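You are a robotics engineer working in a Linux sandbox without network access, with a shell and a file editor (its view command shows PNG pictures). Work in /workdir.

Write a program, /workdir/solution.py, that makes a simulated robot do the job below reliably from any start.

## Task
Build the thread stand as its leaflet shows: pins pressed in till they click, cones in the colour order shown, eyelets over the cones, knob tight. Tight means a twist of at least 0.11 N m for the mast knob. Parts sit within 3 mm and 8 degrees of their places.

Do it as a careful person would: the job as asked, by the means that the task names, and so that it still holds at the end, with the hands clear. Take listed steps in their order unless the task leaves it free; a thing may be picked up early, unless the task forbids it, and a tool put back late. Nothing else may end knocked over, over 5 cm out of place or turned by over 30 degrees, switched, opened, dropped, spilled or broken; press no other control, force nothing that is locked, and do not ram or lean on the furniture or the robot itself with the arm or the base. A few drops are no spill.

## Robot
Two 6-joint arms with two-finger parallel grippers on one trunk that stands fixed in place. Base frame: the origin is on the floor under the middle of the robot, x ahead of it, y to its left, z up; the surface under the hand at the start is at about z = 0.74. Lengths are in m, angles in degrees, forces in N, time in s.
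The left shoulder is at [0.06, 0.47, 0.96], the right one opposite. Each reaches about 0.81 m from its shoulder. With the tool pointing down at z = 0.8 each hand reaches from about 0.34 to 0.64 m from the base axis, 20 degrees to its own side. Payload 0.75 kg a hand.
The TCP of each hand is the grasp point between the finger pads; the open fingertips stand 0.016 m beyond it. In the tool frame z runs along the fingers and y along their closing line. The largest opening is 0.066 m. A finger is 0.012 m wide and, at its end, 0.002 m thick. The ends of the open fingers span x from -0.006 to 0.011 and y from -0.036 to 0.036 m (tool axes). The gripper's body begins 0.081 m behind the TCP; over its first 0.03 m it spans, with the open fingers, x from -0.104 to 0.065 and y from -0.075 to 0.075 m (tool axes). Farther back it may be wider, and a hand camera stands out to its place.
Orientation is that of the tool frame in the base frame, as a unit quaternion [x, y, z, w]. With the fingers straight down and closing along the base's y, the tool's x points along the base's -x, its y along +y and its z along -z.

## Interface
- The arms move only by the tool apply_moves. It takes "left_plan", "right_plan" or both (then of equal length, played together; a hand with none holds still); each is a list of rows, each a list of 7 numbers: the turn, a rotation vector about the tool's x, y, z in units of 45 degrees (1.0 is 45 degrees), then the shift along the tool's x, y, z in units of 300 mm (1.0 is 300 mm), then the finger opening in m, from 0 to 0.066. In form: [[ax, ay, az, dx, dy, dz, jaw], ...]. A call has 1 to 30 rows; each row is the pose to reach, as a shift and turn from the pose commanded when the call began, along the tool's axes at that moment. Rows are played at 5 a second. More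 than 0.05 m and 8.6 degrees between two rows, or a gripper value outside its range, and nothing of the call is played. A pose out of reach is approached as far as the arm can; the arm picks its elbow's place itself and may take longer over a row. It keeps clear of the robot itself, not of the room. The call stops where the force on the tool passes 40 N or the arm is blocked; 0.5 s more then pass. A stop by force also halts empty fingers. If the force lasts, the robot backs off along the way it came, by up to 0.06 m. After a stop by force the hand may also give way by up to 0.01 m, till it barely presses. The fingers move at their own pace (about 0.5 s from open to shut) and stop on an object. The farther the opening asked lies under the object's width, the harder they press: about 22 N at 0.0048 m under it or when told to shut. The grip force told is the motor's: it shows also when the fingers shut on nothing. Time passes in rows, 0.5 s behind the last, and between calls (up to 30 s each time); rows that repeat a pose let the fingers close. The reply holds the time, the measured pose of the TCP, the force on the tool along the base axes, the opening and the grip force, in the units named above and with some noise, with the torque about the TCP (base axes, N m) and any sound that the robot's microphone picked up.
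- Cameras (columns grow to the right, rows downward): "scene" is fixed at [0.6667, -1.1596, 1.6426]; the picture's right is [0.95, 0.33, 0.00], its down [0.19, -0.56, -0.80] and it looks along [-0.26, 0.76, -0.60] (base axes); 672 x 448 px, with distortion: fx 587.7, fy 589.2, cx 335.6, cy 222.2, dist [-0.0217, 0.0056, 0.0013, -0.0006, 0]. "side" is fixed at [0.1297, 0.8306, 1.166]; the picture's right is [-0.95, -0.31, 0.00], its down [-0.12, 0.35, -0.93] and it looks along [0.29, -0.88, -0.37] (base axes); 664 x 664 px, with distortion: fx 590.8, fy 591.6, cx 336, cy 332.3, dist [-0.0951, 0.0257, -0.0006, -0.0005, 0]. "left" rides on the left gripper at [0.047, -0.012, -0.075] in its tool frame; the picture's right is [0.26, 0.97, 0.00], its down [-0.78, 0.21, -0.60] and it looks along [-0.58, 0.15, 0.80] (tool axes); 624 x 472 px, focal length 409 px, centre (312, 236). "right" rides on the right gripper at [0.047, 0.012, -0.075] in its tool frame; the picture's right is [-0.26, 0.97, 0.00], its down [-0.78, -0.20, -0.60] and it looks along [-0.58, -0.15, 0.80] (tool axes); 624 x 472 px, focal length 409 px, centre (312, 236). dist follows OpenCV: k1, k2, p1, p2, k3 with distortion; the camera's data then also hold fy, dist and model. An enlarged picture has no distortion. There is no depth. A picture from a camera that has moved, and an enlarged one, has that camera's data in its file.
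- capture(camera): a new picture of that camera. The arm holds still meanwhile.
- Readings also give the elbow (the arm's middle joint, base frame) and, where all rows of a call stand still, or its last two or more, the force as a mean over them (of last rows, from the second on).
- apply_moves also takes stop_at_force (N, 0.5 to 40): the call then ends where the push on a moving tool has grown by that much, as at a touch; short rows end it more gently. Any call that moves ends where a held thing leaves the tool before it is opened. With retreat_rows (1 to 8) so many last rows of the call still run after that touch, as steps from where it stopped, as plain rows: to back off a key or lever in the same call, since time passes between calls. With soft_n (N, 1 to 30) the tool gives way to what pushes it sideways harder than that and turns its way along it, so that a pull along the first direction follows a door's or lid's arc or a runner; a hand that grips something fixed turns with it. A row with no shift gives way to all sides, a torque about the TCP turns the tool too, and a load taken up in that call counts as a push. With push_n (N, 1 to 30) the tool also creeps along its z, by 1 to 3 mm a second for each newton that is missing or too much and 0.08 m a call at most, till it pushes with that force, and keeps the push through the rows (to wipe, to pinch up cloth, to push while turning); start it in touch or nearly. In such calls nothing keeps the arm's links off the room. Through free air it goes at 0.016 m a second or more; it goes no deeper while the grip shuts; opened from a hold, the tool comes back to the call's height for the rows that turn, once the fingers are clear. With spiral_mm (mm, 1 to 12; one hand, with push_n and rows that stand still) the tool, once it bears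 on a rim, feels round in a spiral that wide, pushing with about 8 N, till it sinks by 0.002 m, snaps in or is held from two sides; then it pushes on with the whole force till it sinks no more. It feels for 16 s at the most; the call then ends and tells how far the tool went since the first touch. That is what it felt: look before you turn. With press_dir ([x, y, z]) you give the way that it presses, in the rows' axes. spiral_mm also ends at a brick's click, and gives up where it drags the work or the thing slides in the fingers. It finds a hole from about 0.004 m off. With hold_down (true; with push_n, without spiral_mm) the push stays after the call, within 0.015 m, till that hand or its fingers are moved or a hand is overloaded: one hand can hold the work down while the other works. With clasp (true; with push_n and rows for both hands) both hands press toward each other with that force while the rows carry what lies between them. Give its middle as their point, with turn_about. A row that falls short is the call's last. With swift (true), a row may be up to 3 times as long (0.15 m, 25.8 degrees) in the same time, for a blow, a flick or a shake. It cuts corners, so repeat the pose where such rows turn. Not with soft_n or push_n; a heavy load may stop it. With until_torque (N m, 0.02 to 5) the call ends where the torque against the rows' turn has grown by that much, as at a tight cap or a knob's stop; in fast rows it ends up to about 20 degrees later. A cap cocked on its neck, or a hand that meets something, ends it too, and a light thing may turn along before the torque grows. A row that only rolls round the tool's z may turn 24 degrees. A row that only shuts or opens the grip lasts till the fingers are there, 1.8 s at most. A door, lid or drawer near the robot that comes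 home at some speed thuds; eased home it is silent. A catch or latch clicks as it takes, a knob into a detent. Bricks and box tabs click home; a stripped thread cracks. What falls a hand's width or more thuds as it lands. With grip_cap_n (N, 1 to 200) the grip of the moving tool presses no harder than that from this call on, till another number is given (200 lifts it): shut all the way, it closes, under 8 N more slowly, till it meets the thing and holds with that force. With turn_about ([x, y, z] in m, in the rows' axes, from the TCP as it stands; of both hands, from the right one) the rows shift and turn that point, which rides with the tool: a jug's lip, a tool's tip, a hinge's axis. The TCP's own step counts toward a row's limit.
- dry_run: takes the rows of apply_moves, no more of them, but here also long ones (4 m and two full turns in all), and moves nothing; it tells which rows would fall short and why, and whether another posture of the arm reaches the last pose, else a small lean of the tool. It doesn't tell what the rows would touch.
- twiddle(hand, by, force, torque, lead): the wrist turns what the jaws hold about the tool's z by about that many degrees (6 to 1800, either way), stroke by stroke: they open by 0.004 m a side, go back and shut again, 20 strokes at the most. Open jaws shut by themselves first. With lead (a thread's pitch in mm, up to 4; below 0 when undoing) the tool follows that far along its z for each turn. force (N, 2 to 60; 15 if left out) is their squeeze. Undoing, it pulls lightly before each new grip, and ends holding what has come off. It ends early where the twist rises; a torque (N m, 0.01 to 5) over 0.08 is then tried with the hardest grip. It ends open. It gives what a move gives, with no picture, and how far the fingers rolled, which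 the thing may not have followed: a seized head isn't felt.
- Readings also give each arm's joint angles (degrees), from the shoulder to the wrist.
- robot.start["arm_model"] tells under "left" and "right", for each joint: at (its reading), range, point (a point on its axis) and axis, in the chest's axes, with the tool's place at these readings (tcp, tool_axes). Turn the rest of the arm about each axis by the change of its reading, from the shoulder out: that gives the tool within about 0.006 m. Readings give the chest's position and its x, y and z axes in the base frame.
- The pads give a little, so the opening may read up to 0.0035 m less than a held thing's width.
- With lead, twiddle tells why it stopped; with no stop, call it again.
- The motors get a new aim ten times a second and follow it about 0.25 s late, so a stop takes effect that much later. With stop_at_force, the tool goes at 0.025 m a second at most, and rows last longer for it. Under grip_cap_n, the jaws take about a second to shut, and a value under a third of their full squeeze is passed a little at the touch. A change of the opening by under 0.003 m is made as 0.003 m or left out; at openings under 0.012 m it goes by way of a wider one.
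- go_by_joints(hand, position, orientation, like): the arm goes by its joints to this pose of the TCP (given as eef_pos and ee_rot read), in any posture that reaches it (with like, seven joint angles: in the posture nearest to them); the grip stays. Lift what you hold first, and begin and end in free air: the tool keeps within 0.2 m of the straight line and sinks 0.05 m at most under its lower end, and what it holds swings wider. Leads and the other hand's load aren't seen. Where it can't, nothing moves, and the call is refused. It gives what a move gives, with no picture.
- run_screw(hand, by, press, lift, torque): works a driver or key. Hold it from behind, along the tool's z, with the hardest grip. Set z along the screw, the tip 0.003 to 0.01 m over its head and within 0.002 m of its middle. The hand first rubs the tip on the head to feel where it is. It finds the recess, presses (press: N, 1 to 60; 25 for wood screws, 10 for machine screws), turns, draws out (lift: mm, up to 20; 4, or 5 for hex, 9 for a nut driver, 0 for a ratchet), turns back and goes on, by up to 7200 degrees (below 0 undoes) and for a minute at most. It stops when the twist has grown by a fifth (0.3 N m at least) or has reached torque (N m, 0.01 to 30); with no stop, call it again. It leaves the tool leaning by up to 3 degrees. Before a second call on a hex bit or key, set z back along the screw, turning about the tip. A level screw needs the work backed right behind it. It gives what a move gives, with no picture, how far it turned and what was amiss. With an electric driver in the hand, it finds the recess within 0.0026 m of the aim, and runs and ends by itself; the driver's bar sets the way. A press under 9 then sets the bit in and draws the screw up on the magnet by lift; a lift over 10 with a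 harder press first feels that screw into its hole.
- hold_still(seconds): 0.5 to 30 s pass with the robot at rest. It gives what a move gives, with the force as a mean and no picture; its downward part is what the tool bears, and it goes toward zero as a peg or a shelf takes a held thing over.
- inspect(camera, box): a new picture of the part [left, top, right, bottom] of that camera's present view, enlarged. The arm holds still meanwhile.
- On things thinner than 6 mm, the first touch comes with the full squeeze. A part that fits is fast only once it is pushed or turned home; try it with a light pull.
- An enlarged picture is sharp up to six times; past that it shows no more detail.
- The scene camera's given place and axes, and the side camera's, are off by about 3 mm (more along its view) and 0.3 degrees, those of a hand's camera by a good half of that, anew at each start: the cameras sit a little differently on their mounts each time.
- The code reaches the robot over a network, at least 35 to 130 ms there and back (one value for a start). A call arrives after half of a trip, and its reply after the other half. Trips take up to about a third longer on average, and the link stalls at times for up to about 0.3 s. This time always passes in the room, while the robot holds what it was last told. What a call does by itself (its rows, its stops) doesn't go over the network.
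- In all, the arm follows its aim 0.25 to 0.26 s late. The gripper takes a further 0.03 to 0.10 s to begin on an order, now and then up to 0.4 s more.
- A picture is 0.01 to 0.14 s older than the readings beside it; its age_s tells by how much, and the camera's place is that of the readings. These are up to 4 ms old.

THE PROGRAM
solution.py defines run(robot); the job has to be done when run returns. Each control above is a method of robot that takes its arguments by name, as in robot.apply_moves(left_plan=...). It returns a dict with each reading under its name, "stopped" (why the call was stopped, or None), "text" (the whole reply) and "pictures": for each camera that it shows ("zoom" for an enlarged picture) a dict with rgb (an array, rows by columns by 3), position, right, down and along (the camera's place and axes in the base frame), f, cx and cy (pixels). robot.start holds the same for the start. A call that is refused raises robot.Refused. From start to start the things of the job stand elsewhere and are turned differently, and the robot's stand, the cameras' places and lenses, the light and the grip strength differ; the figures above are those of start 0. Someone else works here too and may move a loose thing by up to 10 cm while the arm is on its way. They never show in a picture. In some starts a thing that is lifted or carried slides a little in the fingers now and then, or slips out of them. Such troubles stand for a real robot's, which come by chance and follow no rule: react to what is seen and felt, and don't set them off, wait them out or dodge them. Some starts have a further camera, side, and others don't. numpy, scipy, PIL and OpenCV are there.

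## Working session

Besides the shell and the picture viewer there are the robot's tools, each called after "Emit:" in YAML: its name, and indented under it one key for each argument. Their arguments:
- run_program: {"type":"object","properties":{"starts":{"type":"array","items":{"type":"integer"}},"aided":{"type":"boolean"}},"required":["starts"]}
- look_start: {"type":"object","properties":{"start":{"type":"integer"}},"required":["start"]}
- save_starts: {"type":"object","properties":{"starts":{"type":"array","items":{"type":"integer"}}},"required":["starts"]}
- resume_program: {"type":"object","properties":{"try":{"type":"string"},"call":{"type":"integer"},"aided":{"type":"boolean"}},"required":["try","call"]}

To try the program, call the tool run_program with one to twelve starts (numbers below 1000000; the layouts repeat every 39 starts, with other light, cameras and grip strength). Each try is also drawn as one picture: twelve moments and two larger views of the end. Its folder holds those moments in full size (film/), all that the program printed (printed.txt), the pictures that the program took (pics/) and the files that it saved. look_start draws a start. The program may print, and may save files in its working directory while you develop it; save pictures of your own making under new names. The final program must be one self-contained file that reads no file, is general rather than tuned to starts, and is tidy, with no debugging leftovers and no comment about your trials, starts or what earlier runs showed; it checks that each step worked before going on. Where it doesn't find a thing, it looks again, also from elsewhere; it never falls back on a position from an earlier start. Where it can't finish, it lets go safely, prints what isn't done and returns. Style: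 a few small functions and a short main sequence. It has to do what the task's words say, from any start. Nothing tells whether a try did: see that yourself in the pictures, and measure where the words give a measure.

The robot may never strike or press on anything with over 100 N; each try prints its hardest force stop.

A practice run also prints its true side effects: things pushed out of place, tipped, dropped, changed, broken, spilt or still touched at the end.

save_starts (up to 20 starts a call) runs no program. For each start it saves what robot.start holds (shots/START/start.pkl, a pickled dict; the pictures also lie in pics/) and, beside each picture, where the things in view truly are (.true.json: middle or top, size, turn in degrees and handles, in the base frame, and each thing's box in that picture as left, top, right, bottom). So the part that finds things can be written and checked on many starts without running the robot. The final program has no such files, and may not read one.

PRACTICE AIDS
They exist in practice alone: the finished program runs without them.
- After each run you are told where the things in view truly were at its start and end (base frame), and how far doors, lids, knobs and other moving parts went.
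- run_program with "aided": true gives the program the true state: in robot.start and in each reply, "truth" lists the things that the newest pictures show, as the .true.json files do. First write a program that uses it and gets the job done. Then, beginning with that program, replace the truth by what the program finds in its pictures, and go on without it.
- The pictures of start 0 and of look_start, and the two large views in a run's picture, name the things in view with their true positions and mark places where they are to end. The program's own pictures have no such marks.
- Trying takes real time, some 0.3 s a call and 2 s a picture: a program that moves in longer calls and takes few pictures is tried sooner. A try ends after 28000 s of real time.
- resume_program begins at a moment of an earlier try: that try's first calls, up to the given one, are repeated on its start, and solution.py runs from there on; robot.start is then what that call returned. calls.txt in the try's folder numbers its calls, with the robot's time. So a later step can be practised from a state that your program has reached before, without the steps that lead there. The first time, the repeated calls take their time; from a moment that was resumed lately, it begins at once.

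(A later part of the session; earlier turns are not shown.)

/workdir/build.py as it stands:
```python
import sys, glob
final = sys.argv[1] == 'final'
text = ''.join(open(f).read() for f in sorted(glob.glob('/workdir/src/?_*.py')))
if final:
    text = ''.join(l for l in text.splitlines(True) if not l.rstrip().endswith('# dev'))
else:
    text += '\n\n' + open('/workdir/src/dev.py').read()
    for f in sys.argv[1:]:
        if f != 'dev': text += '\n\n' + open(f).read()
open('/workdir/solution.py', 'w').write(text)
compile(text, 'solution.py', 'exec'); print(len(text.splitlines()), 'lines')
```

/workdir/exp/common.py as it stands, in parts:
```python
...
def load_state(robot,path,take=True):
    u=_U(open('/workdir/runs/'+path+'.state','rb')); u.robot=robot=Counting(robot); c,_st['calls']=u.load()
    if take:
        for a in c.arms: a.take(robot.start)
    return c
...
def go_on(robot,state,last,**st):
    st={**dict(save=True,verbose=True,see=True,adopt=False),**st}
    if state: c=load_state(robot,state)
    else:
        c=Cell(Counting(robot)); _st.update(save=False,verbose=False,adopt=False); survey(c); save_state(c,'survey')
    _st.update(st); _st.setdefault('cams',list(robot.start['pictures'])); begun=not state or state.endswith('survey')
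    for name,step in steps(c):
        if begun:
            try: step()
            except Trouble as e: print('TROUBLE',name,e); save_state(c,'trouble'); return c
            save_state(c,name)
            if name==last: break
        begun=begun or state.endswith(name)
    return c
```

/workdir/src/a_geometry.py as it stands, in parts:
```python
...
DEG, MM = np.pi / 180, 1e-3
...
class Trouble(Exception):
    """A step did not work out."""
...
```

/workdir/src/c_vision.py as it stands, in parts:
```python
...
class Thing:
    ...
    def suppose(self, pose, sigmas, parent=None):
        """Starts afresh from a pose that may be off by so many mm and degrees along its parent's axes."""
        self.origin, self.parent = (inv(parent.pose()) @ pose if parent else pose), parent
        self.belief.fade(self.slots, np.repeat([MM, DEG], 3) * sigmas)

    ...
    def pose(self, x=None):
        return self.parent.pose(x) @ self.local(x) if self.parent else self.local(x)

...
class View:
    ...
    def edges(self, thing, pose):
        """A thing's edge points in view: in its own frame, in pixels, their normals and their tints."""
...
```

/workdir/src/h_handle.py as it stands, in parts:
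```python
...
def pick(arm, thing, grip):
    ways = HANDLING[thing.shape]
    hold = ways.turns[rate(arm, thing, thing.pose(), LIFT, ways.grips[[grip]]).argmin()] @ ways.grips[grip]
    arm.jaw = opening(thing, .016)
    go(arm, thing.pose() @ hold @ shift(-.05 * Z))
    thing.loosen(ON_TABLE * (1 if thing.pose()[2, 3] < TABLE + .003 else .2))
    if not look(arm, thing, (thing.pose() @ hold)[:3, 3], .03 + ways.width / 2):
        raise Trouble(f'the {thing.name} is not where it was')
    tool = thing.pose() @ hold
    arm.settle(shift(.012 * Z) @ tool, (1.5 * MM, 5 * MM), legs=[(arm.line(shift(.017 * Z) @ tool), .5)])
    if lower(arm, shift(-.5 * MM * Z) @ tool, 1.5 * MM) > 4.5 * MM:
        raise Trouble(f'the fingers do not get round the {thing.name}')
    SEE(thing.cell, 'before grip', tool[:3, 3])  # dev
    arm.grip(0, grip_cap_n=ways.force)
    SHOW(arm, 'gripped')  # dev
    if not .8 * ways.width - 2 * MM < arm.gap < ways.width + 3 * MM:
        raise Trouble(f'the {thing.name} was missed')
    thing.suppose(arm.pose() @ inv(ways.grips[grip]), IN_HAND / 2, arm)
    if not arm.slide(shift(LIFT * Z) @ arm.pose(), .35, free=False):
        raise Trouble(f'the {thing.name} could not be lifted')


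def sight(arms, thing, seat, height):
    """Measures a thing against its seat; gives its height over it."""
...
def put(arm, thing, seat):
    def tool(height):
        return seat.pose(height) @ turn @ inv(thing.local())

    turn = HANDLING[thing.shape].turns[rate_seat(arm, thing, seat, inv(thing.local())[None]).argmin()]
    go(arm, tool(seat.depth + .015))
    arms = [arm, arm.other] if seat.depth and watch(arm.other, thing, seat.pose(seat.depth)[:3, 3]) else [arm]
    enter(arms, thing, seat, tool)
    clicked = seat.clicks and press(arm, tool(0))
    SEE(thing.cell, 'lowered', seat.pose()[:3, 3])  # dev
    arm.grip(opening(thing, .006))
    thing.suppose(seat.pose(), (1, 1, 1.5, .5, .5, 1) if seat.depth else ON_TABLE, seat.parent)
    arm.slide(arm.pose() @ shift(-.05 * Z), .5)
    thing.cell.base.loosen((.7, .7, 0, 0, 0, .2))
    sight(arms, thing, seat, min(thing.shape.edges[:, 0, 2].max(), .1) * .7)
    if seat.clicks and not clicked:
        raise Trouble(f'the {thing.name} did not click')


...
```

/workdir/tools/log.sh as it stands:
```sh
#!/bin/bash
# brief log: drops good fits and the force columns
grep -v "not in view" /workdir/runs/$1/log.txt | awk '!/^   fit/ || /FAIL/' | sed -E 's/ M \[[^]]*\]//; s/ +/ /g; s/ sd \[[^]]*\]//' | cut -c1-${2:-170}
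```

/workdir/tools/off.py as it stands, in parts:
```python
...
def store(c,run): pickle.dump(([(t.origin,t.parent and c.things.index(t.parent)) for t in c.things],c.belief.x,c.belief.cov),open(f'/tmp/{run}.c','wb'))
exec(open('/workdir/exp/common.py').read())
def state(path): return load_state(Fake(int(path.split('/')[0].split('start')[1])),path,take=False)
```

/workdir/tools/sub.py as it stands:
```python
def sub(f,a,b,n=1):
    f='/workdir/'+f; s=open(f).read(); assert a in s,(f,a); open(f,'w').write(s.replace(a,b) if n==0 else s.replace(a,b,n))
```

```bash
cd /workdir; tools/log.sh 026_start4 130 | grep -v "settle\|lower" | cut -c1-130 | head -70; tools/log.sh 026_start4 | grep -c settle; tools/log.sh 026_start4 | grep STATE
```

```text
PLAN felt pad at [339. 17. 740.] left cost 0.3 tilt 12 off 0 goal [ 0. 0. 18.]
362.5 l gripped p [342.2 15.9 757.5] F [-0.54 0.4 1.96] gap 0.0522 7.5 
 watch right merit 2.29 az -104 el 15 dist 0.22
 fit 4 l pin share 0.44 n 28 w 0.4 d [-0.1 -0.1 -0. ] [-0. 0. -0.] FAIL
 fit 13 r pin share 0.36 n 14 w 0.4 d [-0. -0. -0.1] [ 0. 0. -0.] FAIL
 where felt pad [ -0.6 1.5 103.8] lean [-0.1 1.2] yaw -49.0 own [-0. -0.7 -0.3 1. -0.9 1.1]
 fit 24 r pin share 0.44 n 29 w 2.5 d [-0.3 0.1 -0. ] [ 0. 0. -0.] FAIL
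 fit 29 r pin share 0.15 n 21 w 0.7 d [ 0.1 -0. -0. ] [0. 0. 0.] FAIL
 fit 32 r felt pad share 0.27 n 63 w 3.0 d [ 0.1 -0.1 -0.4] [-0.1 -0.2 0.1] FAIL
 where felt pad [ 0.5 1.5 80.3] lean [ 3.1 -3.7] yaw -47.9 own [-0.1 -0.4 -2.6 0.8 4. 1. ]
 fit 43 r pin share 0.45 n 20 w 2.5 d [-0. -0.4 -0.2] [ 0. 0. -0.] FAIL
 where felt pad [ 0. -0.2 -1.2] lean [ 0.4 -0.2] yaw 0.1 own [ 0. -0.2 -1.2 0.2 0.4 0.1]
STATE pad1 call 280
PLAN felt pad at [ 393. -126. 740.] right cost 1.1 tilt 41 off 0 goal [ 0. 0. 18.]
417.6 r gripped p [ 396.6 -128.8 757.9] F [-4.84 -3.26 3.87] gap 0.0552 8.7 
 watch left merit 2.29 az 89 el 14 dist 0.22
 fit 67 l felt pad share 0.35 n 34 w 1.4 d [-0.2 0.1 -0.1] [-0. -0. -0.] FAIL
 where felt pad [ 1.8 2.9 98.4] lean [-0.4 -0.8] yaw 16.4 own [-0.8 0.3 1.7 -0.7 -0.8 0.6]
 fit 79 l felt pad share 0.25 n 58 w 3.5 d [-0.3 -0. 0.7] [ 0.2 0.3 -0.6] FAIL
 fit 81 l pin share 0.20 n 20 w 2.0 d [ 0.2 -0. -0. ] [-0. 0. -0.] FAIL
 fit 83 l felt pad share 0.20 n 59 w 1.9 d [-0.2 0.1 0.4] [ 0.1 0.1 -0.3] FAIL
 where felt pad [ 2.4 0.3 81. ] lean [-10.2 -4.7] yaw 16.7 own [ -1. -0.7 1.9 -2.3 -11.7 1. ]
 fit 88 r felt pad share 0.00 n 37 w 7.0 d [0.1 0.9 0.9] [-0.4 0.6 -0.1] FAIL
 fit 97 l pin share 0.33 n 36 w 3.4 d [ 0.4 -0.1 0. ] [ 0. 0. -0.1] FAIL
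 where felt pad [ 0.5 0.2 -0.4] lean [0.8 0.2] yaw 0.2 own [ 0.5 0.2 -0.4 -0.2 0.8 0.2]
STATE pad2 call 328
PLAN felt pad at [ 485. -154. 740.] right cost 3.5 tilt 12 off 0 relay [-180. -80. 0.]
498.6 r gripped p [ 487.5 -151.7 757.8] F [0.46 0.51 1.97] gap 0.0532 7.5 
 where felt pad [-2.9 5.4 15.9] lean [-1.5 -2.5] yaw 64.3 own [-2.1 0.3 0.2 0.4 -2.9 0. ]
 where felt pad [-0.7 -1.4 0.9] lean [-0.4 0. ] yaw 63.9 own [-1.9 -0.3 0.5 0.7 -3.4 -0. ]
 where felt pad [-1.4 -1.4 -0.1] lean [0. 0.] yaw 0.5 own [-1.4 -1.4 -0.1 -0. 0. 0.5]
PLAN felt pad at [308. 4. 739.] left cost 0.3 tilt 12 off 0 goal [ 0. 0. 18.]
523.0 l gripped p [310.3 -1.5 759.3] F [-3.09 6.04 2.09] gap 0.0512 2.9 
 watch right merit 2.11 az -90 el 16 dist 0.25
 fit 117 l pin share 0.35 n 28 w 0.8 d [-0.5 0.5 -0.1] [-0. 0. 0.] FAIL
 fit 119 l pin share 0.29 n 18 w 0.1 d [-0.1 0. -0. ] [0. 0. 0.] FAIL
 where felt pad [ -2.2 4.7 100.1] lean [0.3 0.8] yaw -48.2 own [ 2.1 -0.4 1.4 1.2 -0.6 0.6]
 fit 132 l pin share 0.26 n 12 w 0.5 d [ 0.1 0.1 -0. ] [ 0. -0. -0.] FAIL
 fit 137 r felt pad share 0.08 n 65 w 1.2 d [-0. 0.1 0.2] [-0. 0.1 0.1] FAIL
 fit 140 r felt pad share 0.05 n 66 w 0.5 d [-0. -0.1 -0. ] [-0. 0. -0.] FAIL
 where felt pad [-0.8 -0.5 78.1] lean [ 4.9 -4.3] yaw -48.5 own [ 0.9 -0.1 0.1 1.8 5.4 1. ]
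 fit 151 r pin share 0.00 n 38 w 7.3 d [-1.2 0. 0.2] [-0.1 -0. 0. ] FAIL
 fit 155 r pin share 0.21 n 38 w 1.1 d [-0.2 -0. -0. ] [-0. -0. 0.] FAIL
 where felt pad [ 0.1 0.2 -0.4] lean [ 0.5 -0. ] yaw -0.0 own [ 0.1 0.2 -0.4 0. 0.5 -0. ]
STATE pad0 call 398
PLAN felt pad at [ 343. -263. 740.] right cost 0.4 tilt 24 off 0 goal [ 0. 0. 18.]
576.9 r gripped p [ 344.4 -260.9 760.1] F [-2.01 -2.46 1.95] gap 0.054 6.8 
 watch left merit 2.20 az 98 el 17 dist 0.23
 where felt pad [ 6.2 7.3 98.7] lean [ 0.4 -0.1] yaw 39.0 own [-6.1 0.6 6.4 -0.1 0.7 0.7]
 where felt pad [-0.1 0.3 79.5] lean [-0.5 -0.5] yaw 40.0 own [-5.2 0.3 6.1 -0.2 0.2 0.8]
 where felt pad [ 1.3 0.4 -2.9] lean [0.2 0.3] yaw -0.0 own [ 1.3 0.4 -2.9 -0.3 0.2 -0. ]
STATE pad3 call 442
PLAN cone holder at [ 317. -131. 740.] left cost 0.7 tilt 33 off 0 goal [ 0. 0. 26.]
631.7 l gripped p [ 318.7 -135.2 769.8] F [-3.14 7.05 2.21] gap 0.0391 12.7 
 watch right merit 1.55 az -84 el 6 dist 0.33
 fit 214 r felt pad share 0.00 n 58 w 6.1 d [-0.5 1.3 1. ] [-0.2 0.4 0. ] FAIL
 where cone holder [-2.9 1.3 90.8] lean [0.5 0.3] yaw 7.5 own [ 3. 0.5 -1.4 0.4 0.4 -0.1]
 where cone holder [ 0. 0.6 68.7] lean [ 0.1 -0.2] yaw 8.0 own [ 3.3 0.2 -0.6 0.3 0.5 -0.2]
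 fit 252 r felt pad share 0.35 n 20 w 0.4 d [-0.1 -0. -0. ] [-0. 0. 0.] FAIL
 fit 255 r cone holder share 0.00 n 85 w 7.0 d [-1.2 -0.1 1.1] [-0.1 -0.1 0.1] FAIL
 fit 259 r felt pad share 0.44 n 20 w 1.3 d [-0.1 0.1 0.2] [ 0. -0. 0.2] FAIL
 fit 261 r cone holder share 0.16 n 86 w 2.0 d [-0.4 -0.1 0.2] [-0. -0. -0.1] FAIL
 where cone holder [ 1.2 0.7 -1.4] lean [0.7 0.8] yaw 0.1 own [ 1.2 0.7 -1.4 -0.8 0.7 0.1]
STATE holder1 call 483
PLAN cone holder at [ 449. -396. 740.] right cost 0.8 tilt 33 off 0 goal [ 0. 0. 26.]
681.4 r gripped p [ 447.6 -397.3 764.1] F [0.43 0.43 1.9 ] gap 0.041 12.0 
 watch left merit 2.57 az 143 el 1 dist 0.19
 fit 271 r pin share 0.41 n 25 w 0.2 d [-0. -0. 0.] [0. 0. 0.] FAIL
 where cone holder [-4. -0.2 98.9] lean [-0.3 -0.1] yaw 64.2 own [-2.5 -0.2 -3.7 -0.2 0.1 0.1]
 where cone holder [-0.6 -0.3 70.3] lean [0.3 0.2] yaw 64.3 own [-1.3 0.1 -3.4 -0.2 0.5 0.1]
27
STATE pad1 call 280
STATE pad2 call 328
STATE pad0 call 398
STATE pad3 call 442
STATE holder1 call 483
STATE holder2 call 525
```

```bash
cd /workdir && awk '/STATE pad0/,/STATE pad3/' runs/026_start4/log.txt | grep -v "not in view" | sed -E 's/ M \[[^]]*\]//; s/ +/ /g' | cut -c1-150 | head -32; ls runs/026_start4/see | tr '\n' ' '
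```

```text
STATE pad0 call 398
PLAN felt pad at [ 343. -263. 740.] right cost 0.4 tilt 24 off 0 goal [ 0. 0. 18.]
 fit 157 r cone holder share 0.79 n 112 w 1.0 d [ 0.3 0.5 -0. ] [ 0. -0. -0.] sd [0.09 0.32 0.13 0.08 0.07 0.07] 
 fit 158 r felt pad share 0.83 n 76 w 2.2 d [ 0.8 0.2 -0.6] [-0.1 0.1 -0. ] sd [0.09 0.1 0.15 0.11 0.12 1.97] 
 fit 159 r cone holder share 0.87 n 112 w 1.2 d [ 0. 0.4 -0.1] [ 0. -0. -0.] sd [0.07 0.27 0.11 0.07 0.07 0.07] 
 fit 160 r felt pad share 0.84 n 76 w 1.0 d [-0. 0.1 -0.1] [-0. 0.1 0.1] sd [0.08 0.08 0.12 0.1 0.11 1.93] 
572.2 r settle p [ 336.7 -264.2 770.2] err [-5.5 -1.8 -1.8] [-0.8 0.7 0.5] F [ 0.9 -0.9 2.2] gap 0.0636 0.1 
573.8 r settle p [ 342.1 -263.4 771.4] err [-0. -1. -0.6] [ 0.5 -0.1 0. ] F [1.6 0.8 2.6] gap 0.0636 0.0 
575.2 r lower 0.6 p [ 343.4 -262.1 760.1] err [1.2 0.2 0.6] [ 0.2 0.1 -0.1] F [-2.9 -3.6 2. ] gap 0.0636 0.0 
576.9 r gripped p [ 344.4 -260.9 760.1] F [-2.01 -2.46 1.95] gap 0.054 6.8 
 watch left merit 2.20 az 98 el 17 dist 0.23
 fit 162 r pin share 0.75 n 47 w 0.2 d [0.1 0.1 0.1] [ 0. -0. 0.] sd [0.24 0.41 0.58 0.08 0.07 0.95] 
 fit 163 r pin share 0.96 n 18 w 1.1 d [-0.1 -0.4 -0.3] [-0. 0. 0.] sd [0.28 0.19 0.5 0.08 0.08 0.99] 
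 fit 164 r felt pad share 0.72 n 69 w 4.3 d [ 7.8 0.7 -2.9] [-0.1 1.3 -0. ] sd [0.26 0.06 0.24 0.28 0.31 0.78] 
 fit 165 r pin share 0.75 n 48 w 0.3 d [0.1 0.1 0.1] [ 0. -0. 0.1] sd [0.15 0.25 0.49 0.07 0.06 0.95] 
 fit 166 r pin share 0.84 n 26 w 0.6 d [ 0. -0.1 -0.1] [-0. -0. -0.] sd [0.24 0.17 0.49 0.08 0.08 0.99] 
 fit 167 r felt pad share 0.75 n 70 w 0.8 d [ 0.1 0.1 -0.1] [ 0.1 -0.1 0.2] sd [0.17 0.06 0.15 0.21 0.2 0.75] 
 fit 168 l pin share 0.78 n 18 w 1.1 d [-0.3 -0.4 0.3] [-0. -0. -0.1] sd [0.15 0.28 0.15 0.06 0.07 0.95] 
 fit 169 l pin share 0.75 n 48 w 3.9 d [ 0.4 0.1 -0.9] [-0. 0.1 0.1] sd [0.11 0.29 0.21 0.07 0.07 0.99] 
 fit 170 l felt pad share 0.53 n 52 w 2.2 d [ 0.1 -0.1 -0.7] [ 0.3 -0.2 -0.5] sd [0.22 0.25 0.1 0.17 0.19 0.72] 
 fit 171 l pin share 0.83 n 12 w 2.1 d [-0.1 -0.2 0.2] [-0. -0. -0.] sd [0.14 0.26 0.12 0.06 0.07 0.95] 
 fit 172 l pin share 0.63 n 40 w 1.0 d [ 0.1 -0. 0.1] [-0. 0. 0.] sd [0.1 0.27 0.19 0.07 0.06 0.99] 
 fit 173 l felt pad share 0.63 n 52 w 2.3 d [-0.2 0.1 -0.2] [ 0.1 -0.2 -0.3] sd [0.15 0.24 0.07 0.1 0.14 0.68] 
 where felt pad [ 6.2 7.3 98.7] lean [ 0.4 -0.1] yaw 39.0 sd [0.2 0.2 0.21] own [-6.1 0.6 6.4 -0.1 0.7 0.7]
591.0 r settle p [485.1 -47.7 875.6] err [1.6 0.7 0.9] [ 0.1 -0.2 -0.2] F [1.8 0.8 2.3] gap 0.0479 3.2 
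592.9 r settle p [483.2 -48.2 875.2] err [-0.3 0.2 0.5] [-0. 0.2 0. ] F [ 1.7 -0.3 1.8] gap 0.0479 3.0 
594.4 r lower 1.6 p [484. -47.9 866.2] err [0.5 0.4 1.6] [-0.1 -0.1 0.1] F [2.3 1.6 1.9] gap 0.0479 3.0 
 fit 175 r base share 0.85 n 28 w 1.9 d [-0. -0.6 -0.4] [-0.1 0. 0. ] sd [0.14 0.08 0.27 0.04 0.04 0.06] 
 fit 176 r pin share 0.75 n 26 w 2.1 d [-0.4 0.1 0.1] [-0. -0. 0.] sd [0.1 0.15 0.26 0.06 0.06 0.95] 
 fit 177 r pin share 0.65 n 28 w 0.6 d [-0. 0.1 0. ] [-0. -0. -0.] sd [0.15 0.11 0.28 0.07 0.06 0.99] 
 fit 178 r felt pad share 0.80 n 70 w 1.4 d [-0.5 -0.5 -0.4] [-0. -0.8 0.1] sd [0.26 0.07 0.22 0.24 0.29 0.92] 
 fit 179 r base share 0.88 n 25 w 1.7 d [-0. -0.2 0. ] [-0. -0. 0.] sd [0.14 0.07 0.23 0.04 0.04 0.05] 
003.jpg 016.jpg 033.jpg 056.jpg 068.jpg 084.jpg 105.jpg 108.jpg 111.jpg 116.jpg 128.jpg 141.jpg 161.jpg 174.jpg 190.jpg 207.jpg 220.jpg 236.jpg 265.jpg 281.jpg 298.jpg 
```

```bash
cd /workdir && python - <<'E'
exec(open('/workdir/tools/sub.py').read())
f='src/h_handle.py'
sub(f,'''    sight(arms, thing, seat, min(thing.shape.edges[:, 0, 2].max(), .1) * .7)
    if seat.clicks and not clicked:
        raise Trouble(f'the {thing.name} did not click')
''','''    height = sight(arms, thing, seat, min(thing.shape.edges[:, 0, 2].max(), .1) * .7)
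    if not (clicked if seat.clicks else height < 3 * MM):
        raise Trouble(f'the {thing.name} is not home')
    if seat.depth:
        thing.suppose(seat.pose(), (seat.play / MM / 4, seat.play / MM / 4, .1, .3, .3, 1), seat.parent)
''')
sub(f,'IN_HAND / 2, arm)','IN_HAND, arm)')
E
cat > exp/e10.py <<'E'
def run(robot): go_on(robot,'026_start4/holder2','bar',cams=['side'])
E
python - <<'E'
s=open('/workdir/exp/common.py').read()
s=s.replace("    if state: c=load_state(robot,state)\n","    if state:\n        c=load_state(robot,state)\n        for p in c.pins:\n            if p.placed: p.belief.x[p.slots[2]]=0\n")
open('/workdir/exp/common.py','w').write(s)
E
python build.py exp/common.py exp/e10.py
```

```text
1322 lines
```

Emit:
resume_program:
  try: "runs/026_start4"
  call: 525
  aided: true

```text
start 4: the program ran to its end; ended at 1253 s after 535 calls; force stops 0; side effects: ts mast is still touched; picture: runs/027_start4/film.png
truly, at the start (base frame, m): felt pad middle [0.394, -0.128, 0.744], turned -2.0 degrees; cone holder middle [0.357, -0.364, 0.759], turned 176.0 degrees; overlock cone middle [0.57, 0.494, 0.795], turned 160.0 degrees; felt pad middle [0.486, -0.156, 0.744], turned -103.0 degrees; cone holder middle [0.499, -0.321, 0.759], turned -17.0 degrees; overlock cone middle [0.479, 0.507, 0.795], turned 115.0 degrees; felt pad middle [0.341, 0.017, 0.744], turned 157.0 degrees; cone holder middle [0.448, -0.397, 0.759], turned -106.0 degrees; overlock cone middle [0.584, 0.396, 0.795], turned -32.0 degrees; felt pad middle [0.343, -0.264, 0.744], turned -21.0 degrees; cone holder middle [0.318, -0.132, 0.759], turned 64.0 degrees; overlock cone middle [0.488, 0.326, 0.795], turned 96.0 degrees; mast middle [0.584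, -0.34, 0.856], turned -90.0 degrees; guide bar middle [0.357, 0.411, 0.746], turned -81.0 degrees; wound bobbin middle [0.371, 0.159, 0.745], turned 111.0 degrees; spool pin middle [0.585, -0.14, 0.795], turned -90.0 degrees
truly, at the end (base frame, m): felt pad middle [0.492, 0.042, 0.766], turned -123.0 degrees; cone holder middle [0.492, -0.044, 0.788], turned -60.0 degrees; overlock cone middle [0.57, 0.494, 0.795], turned 160.0 degrees; felt pad middle [0.492, 0.214, 0.766], turned -55.0 degrees; cone holder middle [0.492, 0.213, 0.788], turned 126.0 degrees; overlock cone middle [0.479, 0.507, 0.795], turned 115.0 degrees; felt pad middle [0.492, 0.128, 0.766], turned 169.0 degrees; cone holder middle [0.492, 0.042, 0.788], turned 120.0 degrees; overlock cone middle [0.584, 0.396, 0.795], turned -32.0 degrees; felt pad middle [0.492, -0.044, 0.766], turned 77.0 degrees; cone holder middle [0.492, 0.128, 0.788], turned 131.0 degrees; overlock cone middle [0.488, 0.326, 0.795], turned 96.0 degrees; mast middle [0.548, 0.086, 0.874], turned 91.0 degrees; guide bar middle [0.357, 0.411, 0.746], turned -81.0 degrees; wound bobbin middle [0.553, -0.044, 0.767], turned 101.0 degrees; spool pin middle [0.492, 0.128, 0.795], turned -5.0 degrees
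```

```bash
cd /workdir && ls && wc -l src/*.py exp/common.py exp/e10.py && tools/log.sh 027_start4 200 | tail -80
```

```text
build.py
exp
pics
runs
shots
solution.py
src
src_old1
src_old2
start0
tools
view
  162 src/a_geometry.py
  139 src/b_shapes.py
  273 src/c_vision.py
  161 src/d_arm.py
   46 src/dev.py
   77 src/e_plan.py
  141 src/f_cell.py
  108 src/g_grasp.py
  149 src/h_handle.py
   59 exp/common.py
    1 exp/e10.py
 1316 total
1128.6 l lower 7.3 p [551.5 100.7 871.1] err [ 2. -0.8 7.3] [-0.8 -0.6 0.3] F [2.8 0.1 7. ] gap 0.0111 33.3 
1129.6 l lower 7.2 p [551.9 100.7 871. ] err [ 2.4 -0.8 7.2] [-0.9 -0.4 0.5] F [-3.5 3.4 8.2] gap 0.0111 33.5 
1130.8 l lower 7.1 p [552. 100.7 871. ] err [ 2.5 -0.8 7.1] [-1. -0.3 0.5] F [-0.2 1.8 9.5] gap 0.0111 32.6 
 where mast [ 3.2 -3.4 9.7] lean [-0.3 1.4] yaw -89.5 own [-3.6 -0.7 1.2 -0.1 5. -0.2]
 where mast [ 0.6 -2.5 18.5] lean [-0.5 0.9] yaw -90.0 own [-3.6 -0.5 0.7 -0.3 4.3 0.2]
1136.6 l settle p [548.6 101.2 872.8] err [-1. 0.8 -0.9] [ 0.2 0.2 -0. ] F [ 2.9 -0.6 1.5] gap 0.0111 33.3 
1138.5 l settle p [548.7 99.8 872.3] err [-0.9 -0.7 -1.4] [ 0.2 0.1 -0.1] F [-0.3 -0.7 1. ] gap 0.0111 32.9 
1140.3 l settle p [547.1 101.4 871.5] err [-2.5 1. -2.3] [ 0. 0.3 -0.3] F [-3.9 0.7 2.1] gap 0.0111 32.9 
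1142.1 l settle p [549.2 100.1 875.1] err [-0.3 -0.3 1.4] [-0.2 -0. 0.1] F [2.3 0. 1. ] gap 0.0111 33.0 
1143.6 l lower 7.5 p [551.5 99.8 871.3] err [ 2. -0.6 7.5] [-0.7 -0.6 0.1] F [-7.5 3. 4. ] gap 0.0111 33.2 
1144.6 l lower 7.5 p [551.9 99.6 871.3] err [ 2.4 -0.8 7.5] [-0.7 -0.4 0.3] F [0.7 2.1 6.6] gap 0.0111 32.8 
1145.6 l lower 7.4 p [551.9 99.6 871.2] err [ 2.4 -0.8 7.4] [-0.7 -0.4 0.3] F [-5.1 1.9 8.1] gap 0.0111 33.0 
1146.6 l lower 7.4 p [552. 99.5 871.2] err [ 2.5 -0.9 7.4] [-0.7 -0.4 0.3] F [-5.8 3.1 9.8] gap 0.0111 33.2 
 where mast [ 3.1 -3.1 9.9] lean [-0.3 1.1] yaw -89.7 own [-3.6 -0.4 0.5 -0.3 4. 0. ]
 where mast [ 0. 0.6 15.6] lean [ 0.3 -0.4] yaw -89.9 own [-3.6 -0.3 0.5 -0.3 4.6 -0. ]
1152.4 l settle p [549.6 101.6 870.6] err [ 0.2 1.4 -3. ] [ 0.2 -0. -0.2] F [2.5 0.5 1.3] gap 0.0111 33.1 
1154.2 l settle p [549.3 101.2 872.7] err [-0. 0.9 -0.9] [ 0.2 -0. 0.1] F [-5.3 1.4 1.3] gap 0.0111 32.7 
1156.0 l settle p [548.7 99.7 878.5] err [-0.6 -0.6 4.9] [-0.1 -0.4 0.1] F [ 1.4 -0.9 0.5] gap 0.0111 33.3 
1157.8 l settle p [549.8 99.8 876. ] err [ 0.5 -0.4 2.4] [-0.3 -0.1 0.2] F [ 2.2 -1.5 1.2] gap 0.0111 33.4 
1159.5 l lower 7.7 p [553.2 98.2 871.3] err [ 3.8 -2.1 7.7] [-0.7 -0.6 0. ] F [-7.9 4.1 4. ] gap 0.0111 33.0 
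1160.7 l lower 7.7 p [553.6 98.6 871.3] err [ 4.2 -1.6 7.7] [-1.2 -0.4 0.3] F [ 7.1 -2.6 5.5] gap 0.0111 33.6 
1161.9 l lower 7.8 p [553.1 98.4 871.4] err [ 3.7 -1.8 7.8] [-1. -0.4 0.5] F [ 4.8 -1.2 3.3] gap 0.0111 32.8 
1163.1 l lower 7.7 p [553.4 98.4 871.3] err [ 4. -1.8 7.7] [-1. -0.5 0.5] F [ 5.7 -2. 9. ] gap 0.0111 32.9 
 where mast [ 5.8 -9.2 15.5] lean [-0.8 2.3] yaw -87.8 own [-9.6 -0.2 1. -2. 3.3 -0.6]
 where mast [-0.7 7.9 21.5] lean [ 0.5 -3.6] yaw -91.2 own [-11.4 -0.4 -1.2 -0.6 6.9 -0.4]
1169.1 l settle p [549.3 99.4 870.7] err [-0.2 -2.5 5.5] [-0.3 -0.1 -0.1] F [-7.4 3.4 5.3] gap 0.0111 33.5 
1170.7 l settle p [551.2 99.9 870.5] err [ 1.7 -2. 5.3] [-0.6 -0.2 -0. ] F [-8.4 4. 6.5] gap 0.0111 32.7 
1172.3 l settle p [550.7 101.9 870.4] err [ 1.2 -0. 5.2] [-0.4 -0. 0.1] F [-8.2 4. 8.4] gap 0.0111 33.1 
1173.9 l settle p [551.6 101.5 870.1] err [ 2.1 -0.4 4.9] [-0.5 -0.2 0.1] F [-8.6 3.5 9.6] gap 0.0112 32.8 
1175.6 l lower 14.6 p [552.9 100.1 869.8] err [ 3.4 -1.8 14.6] [-1.5 -0.4 0.4] F [-0.5 2.2 14.3] gap 0.0112 33.8 
1177.0 l lower 14.6 p [552.8 100. 869.8] err [ 3.3 -1.9 14.6] [-1.5 -0.4 0.4] F [ 0. 0.6 15.6] gap 0.0112 32.4 
1178.5 l lower 14.5 p [552.6 100. 869.7] err [ 3.1 -1.9 14.5] [-1.5 -0.5 0.4] F [-1.7 2.3 16.4] gap 0.0112 33.2 
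 where mast [ 1.1 -3.6 18.7] lean [0.8 1.2] yaw -89.9 own [-12.4 -0.5 -2.5 0.1 7.2 -1.5]
 where mast [ 0.4 -0.1 17.5] lean [-0.9 -0.8] yaw -90.7 own [-11.4 -0.5 -1.4 0.1 7.8 -0.9]
1183.8 l settle p [550.7 101.3 869.8] err [ 1.3 -0.4 4.9] [-0.5 -0.1 -0.1] F [-8.9 4.4 8.9] gap 0.0112 33.6 
1185.5 l settle p [550.9 101.4 869.7] err [ 1.5 -0.3 4.8] [-0.5 -0.1 0. ] F [-9.3 4.9 11.5] gap 0.0112 33.0 
1187.1 l settle p [550.9 101.5 869.4] err [ 1.4 -0.2 4.5] [-0.5 -0.4 0.2] F [-6.3 3. 12.4] gap 0.0112 32.5 
1188.7 l settle p [550.9 101.5 869.2] err [ 1.4 -0.2 4.3] [-0.5 -0.4 0. ] F [-8.7 4.9 13.3] gap 0.0112 32.6 
1190.3 l lower 14.2 p [551.5 99.7 869. ] err [ 2. -2. 14.2] [-1.3 -0.6 0.5] F [-4.4 4. 17. ] gap 0.0113 32.9 
1191.8 l lower 14.0 p [552.1 98.8 868.9] err [ 2.6 -2.9 14. ] [-1.4 -0.4 0.3] F [-8.9 4.4 17.8] gap 0.0113 33.3 
1193.2 l lower 13.9 p [551.8 98.7 868.7] err [ 2.3 -3. 13.9] [-1.5 -0.5 0.4] F [-1.8 0. 20.2] gap 0.0113 32.7 
 where mast [ 1.3 -2.5 15.9] lean [ 0.4 -0.2] yaw -89.4 own [-10.9 -0.4 -1.6 0.3 9.5 -1.8]
 where mast [ 0.4 3. 17.2] lean [-1.3 -2.6] yaw -90.3 own [-12.6 -0. -0.7 0.2 11.7 -1.1]
1198.5 l settle p [550.4 104.7 867.3] err [1.3 2.2 4.4] [-0.6 -0.1 -0. ] F [-6.8 4.5 13.1] gap 0.0112 33.0 
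1200.2 l settle p [550.9 102.4 867.3] err [ 1.8 -0.1 4.4] [-0.6 -0.4 0.4] F [-4.3 3.7 14.3] gap 0.0113 32.9 
1201.8 l settle p [550.8 102.2 867.1] err [ 1.7 -0.3 4.2] [-0.3 -0.4 0.1] F [-3.7 3.7 15.4] gap 0.0112 33.3 
1203.4 l settle p [550.4 102.8 866.8] err [1.3 0.2 3.9] [-0.3 -0.5 -0.2] F [-7.7 4.1 16.7] gap 0.0112 32.7 
1205.1 l lower 13.4 p [550.9 101.6 866.4] err [ 1.8 -1. 13.4] [-1.2 -0.5 0.3] F [-4.4 3.1 20.4] gap 0.0113 32.8 
1206.5 l lower 13.4 p [551.2 101.2 866.4] err [ 2. -1.4 13.4] [-1.3 -0.4 0.3] F [-8.4 4.5 22.5] gap 0.0113 32.8 
1207.9 l lower 13.4 p [551.3 100.9 866.4] err [ 2.2 -1.7 13.4] [-1.3 -0.4 0.4] F [-9.6 5.4 23.4] gap 0.0113 33.0 
 where mast [ 0.9 -2.2 18. ] lean [0.4 0.4] yaw -89.6 own [-14.4 -0.4 -1.6 0.4 12.6 -1.8]
 where mast [ 0.7 -0.7 17.5] lean [-1. 0.5] yaw -90.0 own [-14. -0.5 -2.1 0.1 11.6 -0.8]
1213.2 l settle p [550.1 101.7 866.3] err [0.6 0.1 5.1] [-0.4 -0.5 0.2] F [-7.8 4. 15.8] gap 0.0112 32.8 
1214.8 l settle p [550.5 101.7 865.9] err [1. 0.1 4.7] [-0.4 -0.1 0.2] F [-5.6 3.4 17.1] gap 0.0112 33.3 
1216.4 l settle p [551. 101.5 865.7] err [ 1.4 -0.2 4.5] [-0.3 0. -0.2] F [-7.3 4.3 18.2] gap 0.0112 32.9 
1218.0 l settle p [551.3 100.3 865.7] err [ 1.7 -1.4 4.5] [-0.7 -0.2 -0. ] F [-7.6 4.2 19.9] gap 0.0112 33.4 
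1219.7 l lower 14.2 p [551.3 99.5 865.4] err [ 1.7 -2.1 14.2] [-1. -0.8 -0.1] F [-2.7 1.9 24.8] gap 0.0113 33.1 
1221.1 l lower 14.0 p [551.3 99.3 865.2] err [ 1.7 -2.3 14. ] [-1.2 -0.6 0.1] F [ 1. 0.6 25.6] gap 0.0112 33.1 
1222.6 l lower 13.9 p [551.3 99.3 865.1] err [ 1.7 -2.4 13.9] [-1.2 -0.4 0.2] F [-2.7 1.9 26.2] gap 0.0112 33.1 
 where mast [ 1.2 -3. 15.9] lean [0.2 0.4] yaw -89.7 own [-13.3 -0.2 -2.3 0.1 12.4 -1.4]
 where mast [ 0.5 -0.5 16.7] lean [-1. 0.3] yaw -89.5 own [-14.6 -0.1 -2.9 -0.5 11.4 -0.5]
1227.9 l settle p [550.8 101.6 864.1] err [1.5 0.6 3.6] [-0.3 -0.3 -0.1] F [-6.3 4.8 19.7] gap 0.0112 33.1 
1229.5 l settle p [551.3 103.2 863.6] err [1.9 2.2 3.1] [-0.5 -0.2 0.3] F [-5. 3.9 19.7] gap 0.0112 32.9 
1231.1 l settle p [551.5 102.4 863.4] err [2.1 1.4 2.9] [-0.4 -0. 0.3] F [-6. 4.2 21.5] gap 0.0112 32.6 
1232.7 l settle p [551.7 101.3 863. ] err [2.3 0.3 2.5] [-0.3 -0.3 0.2] F [-2.4 2. 20.3] gap 0.0112 33.5 
1234.4 l lower 11.9 p [551.1 100.3 862.4] err [ 1.7 -0.7 11.9] [-1.1 -0.6 0.4] F [-6.9 4.6 28.3] gap 0.0112 32.8 
1235.8 l lower 11.5 p [551.2 98.4 862. ] err [ 1.8 -2.6 11.5] [-1. -0.5 0.2] F [-9.4 5.6 27.1] gap 0.0112 32.8 
1237.0 l lower 9.6 p [550.8 100. 860.1] err [ 1.5 -1. 9.6] [-0.9 -0.9 0.1] F [ 1.8 0.1 27.6] gap 0.0113 33.2 
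 where mast [ 0.7 -3. 13.1] lean [0.1 1.1] yaw -90.2 own [-15.2 -0.2 -3.4 0.2 11.2 -1.4]
 where mast [-0.6 3.1 11. ] lean [-0.8 -1.1] yaw -89.6 own [-15.3 -0.2 -1.5 -0.4 11.7 -1. ]
1242.4 l settle p [550.4 106.2 857.9] err [ 0.9 3.7 -2.3] [-0. 0.2 0.2] F [-7.3 4.8 22.5] gap 0.0112 33.3 
1244.0 l settle p [550.4 106.1 857.5] err [ 0.9 3.6 -2.6] [0.3 0.6 0.2] F [-7.9 6.5 20.3] gap 0.0112 33.4 
1245.7 l settle p [550.6 103.4 857.6] err [ 1. 1. -2.6] [0.4 0.6 0.1] F [-6.2 5.5 19.2] gap 0.0112 33.1 
1247.3 l settle p [550.2 104.8 856.7] err [ 0.6 2.3 -3.4] [0.2 0.3 0.3] F [-3.6 5.3 18.2] gap 0.0112 32.4 
1248.5 l lower 6.5 p [549.9 99.8 856.6] err [ 0.3 -2.7 6.5] [-0.5 -0.3 0.1] F [-5.5 5. 21.7] gap 0.0112 33.3 
1249.6 l lower 6.4 p [549.9 99.5 856.5] err [ 0.3 -3. 6.4] [-0.6 -0.5 0. ] F [ 0.5 2.3 22.2] gap 0.0112 33.2 
1250.6 l lower 6.2 p [549.8 99.5 856.3] err [ 0.2 -3. 6.2] [-0.7 -0.2 0.2] F [ 2.9 2.5 23.9] gap 0.0112 32.8 
 where mast [-0.3 -2.6 8.2] lean [0.2 0.4] yaw -90.3 own [-14.8 -0.1 -2.7 0.1 12. -1.2]
TROUBLE mast the mast does not go in
STATE trouble call 1060
```

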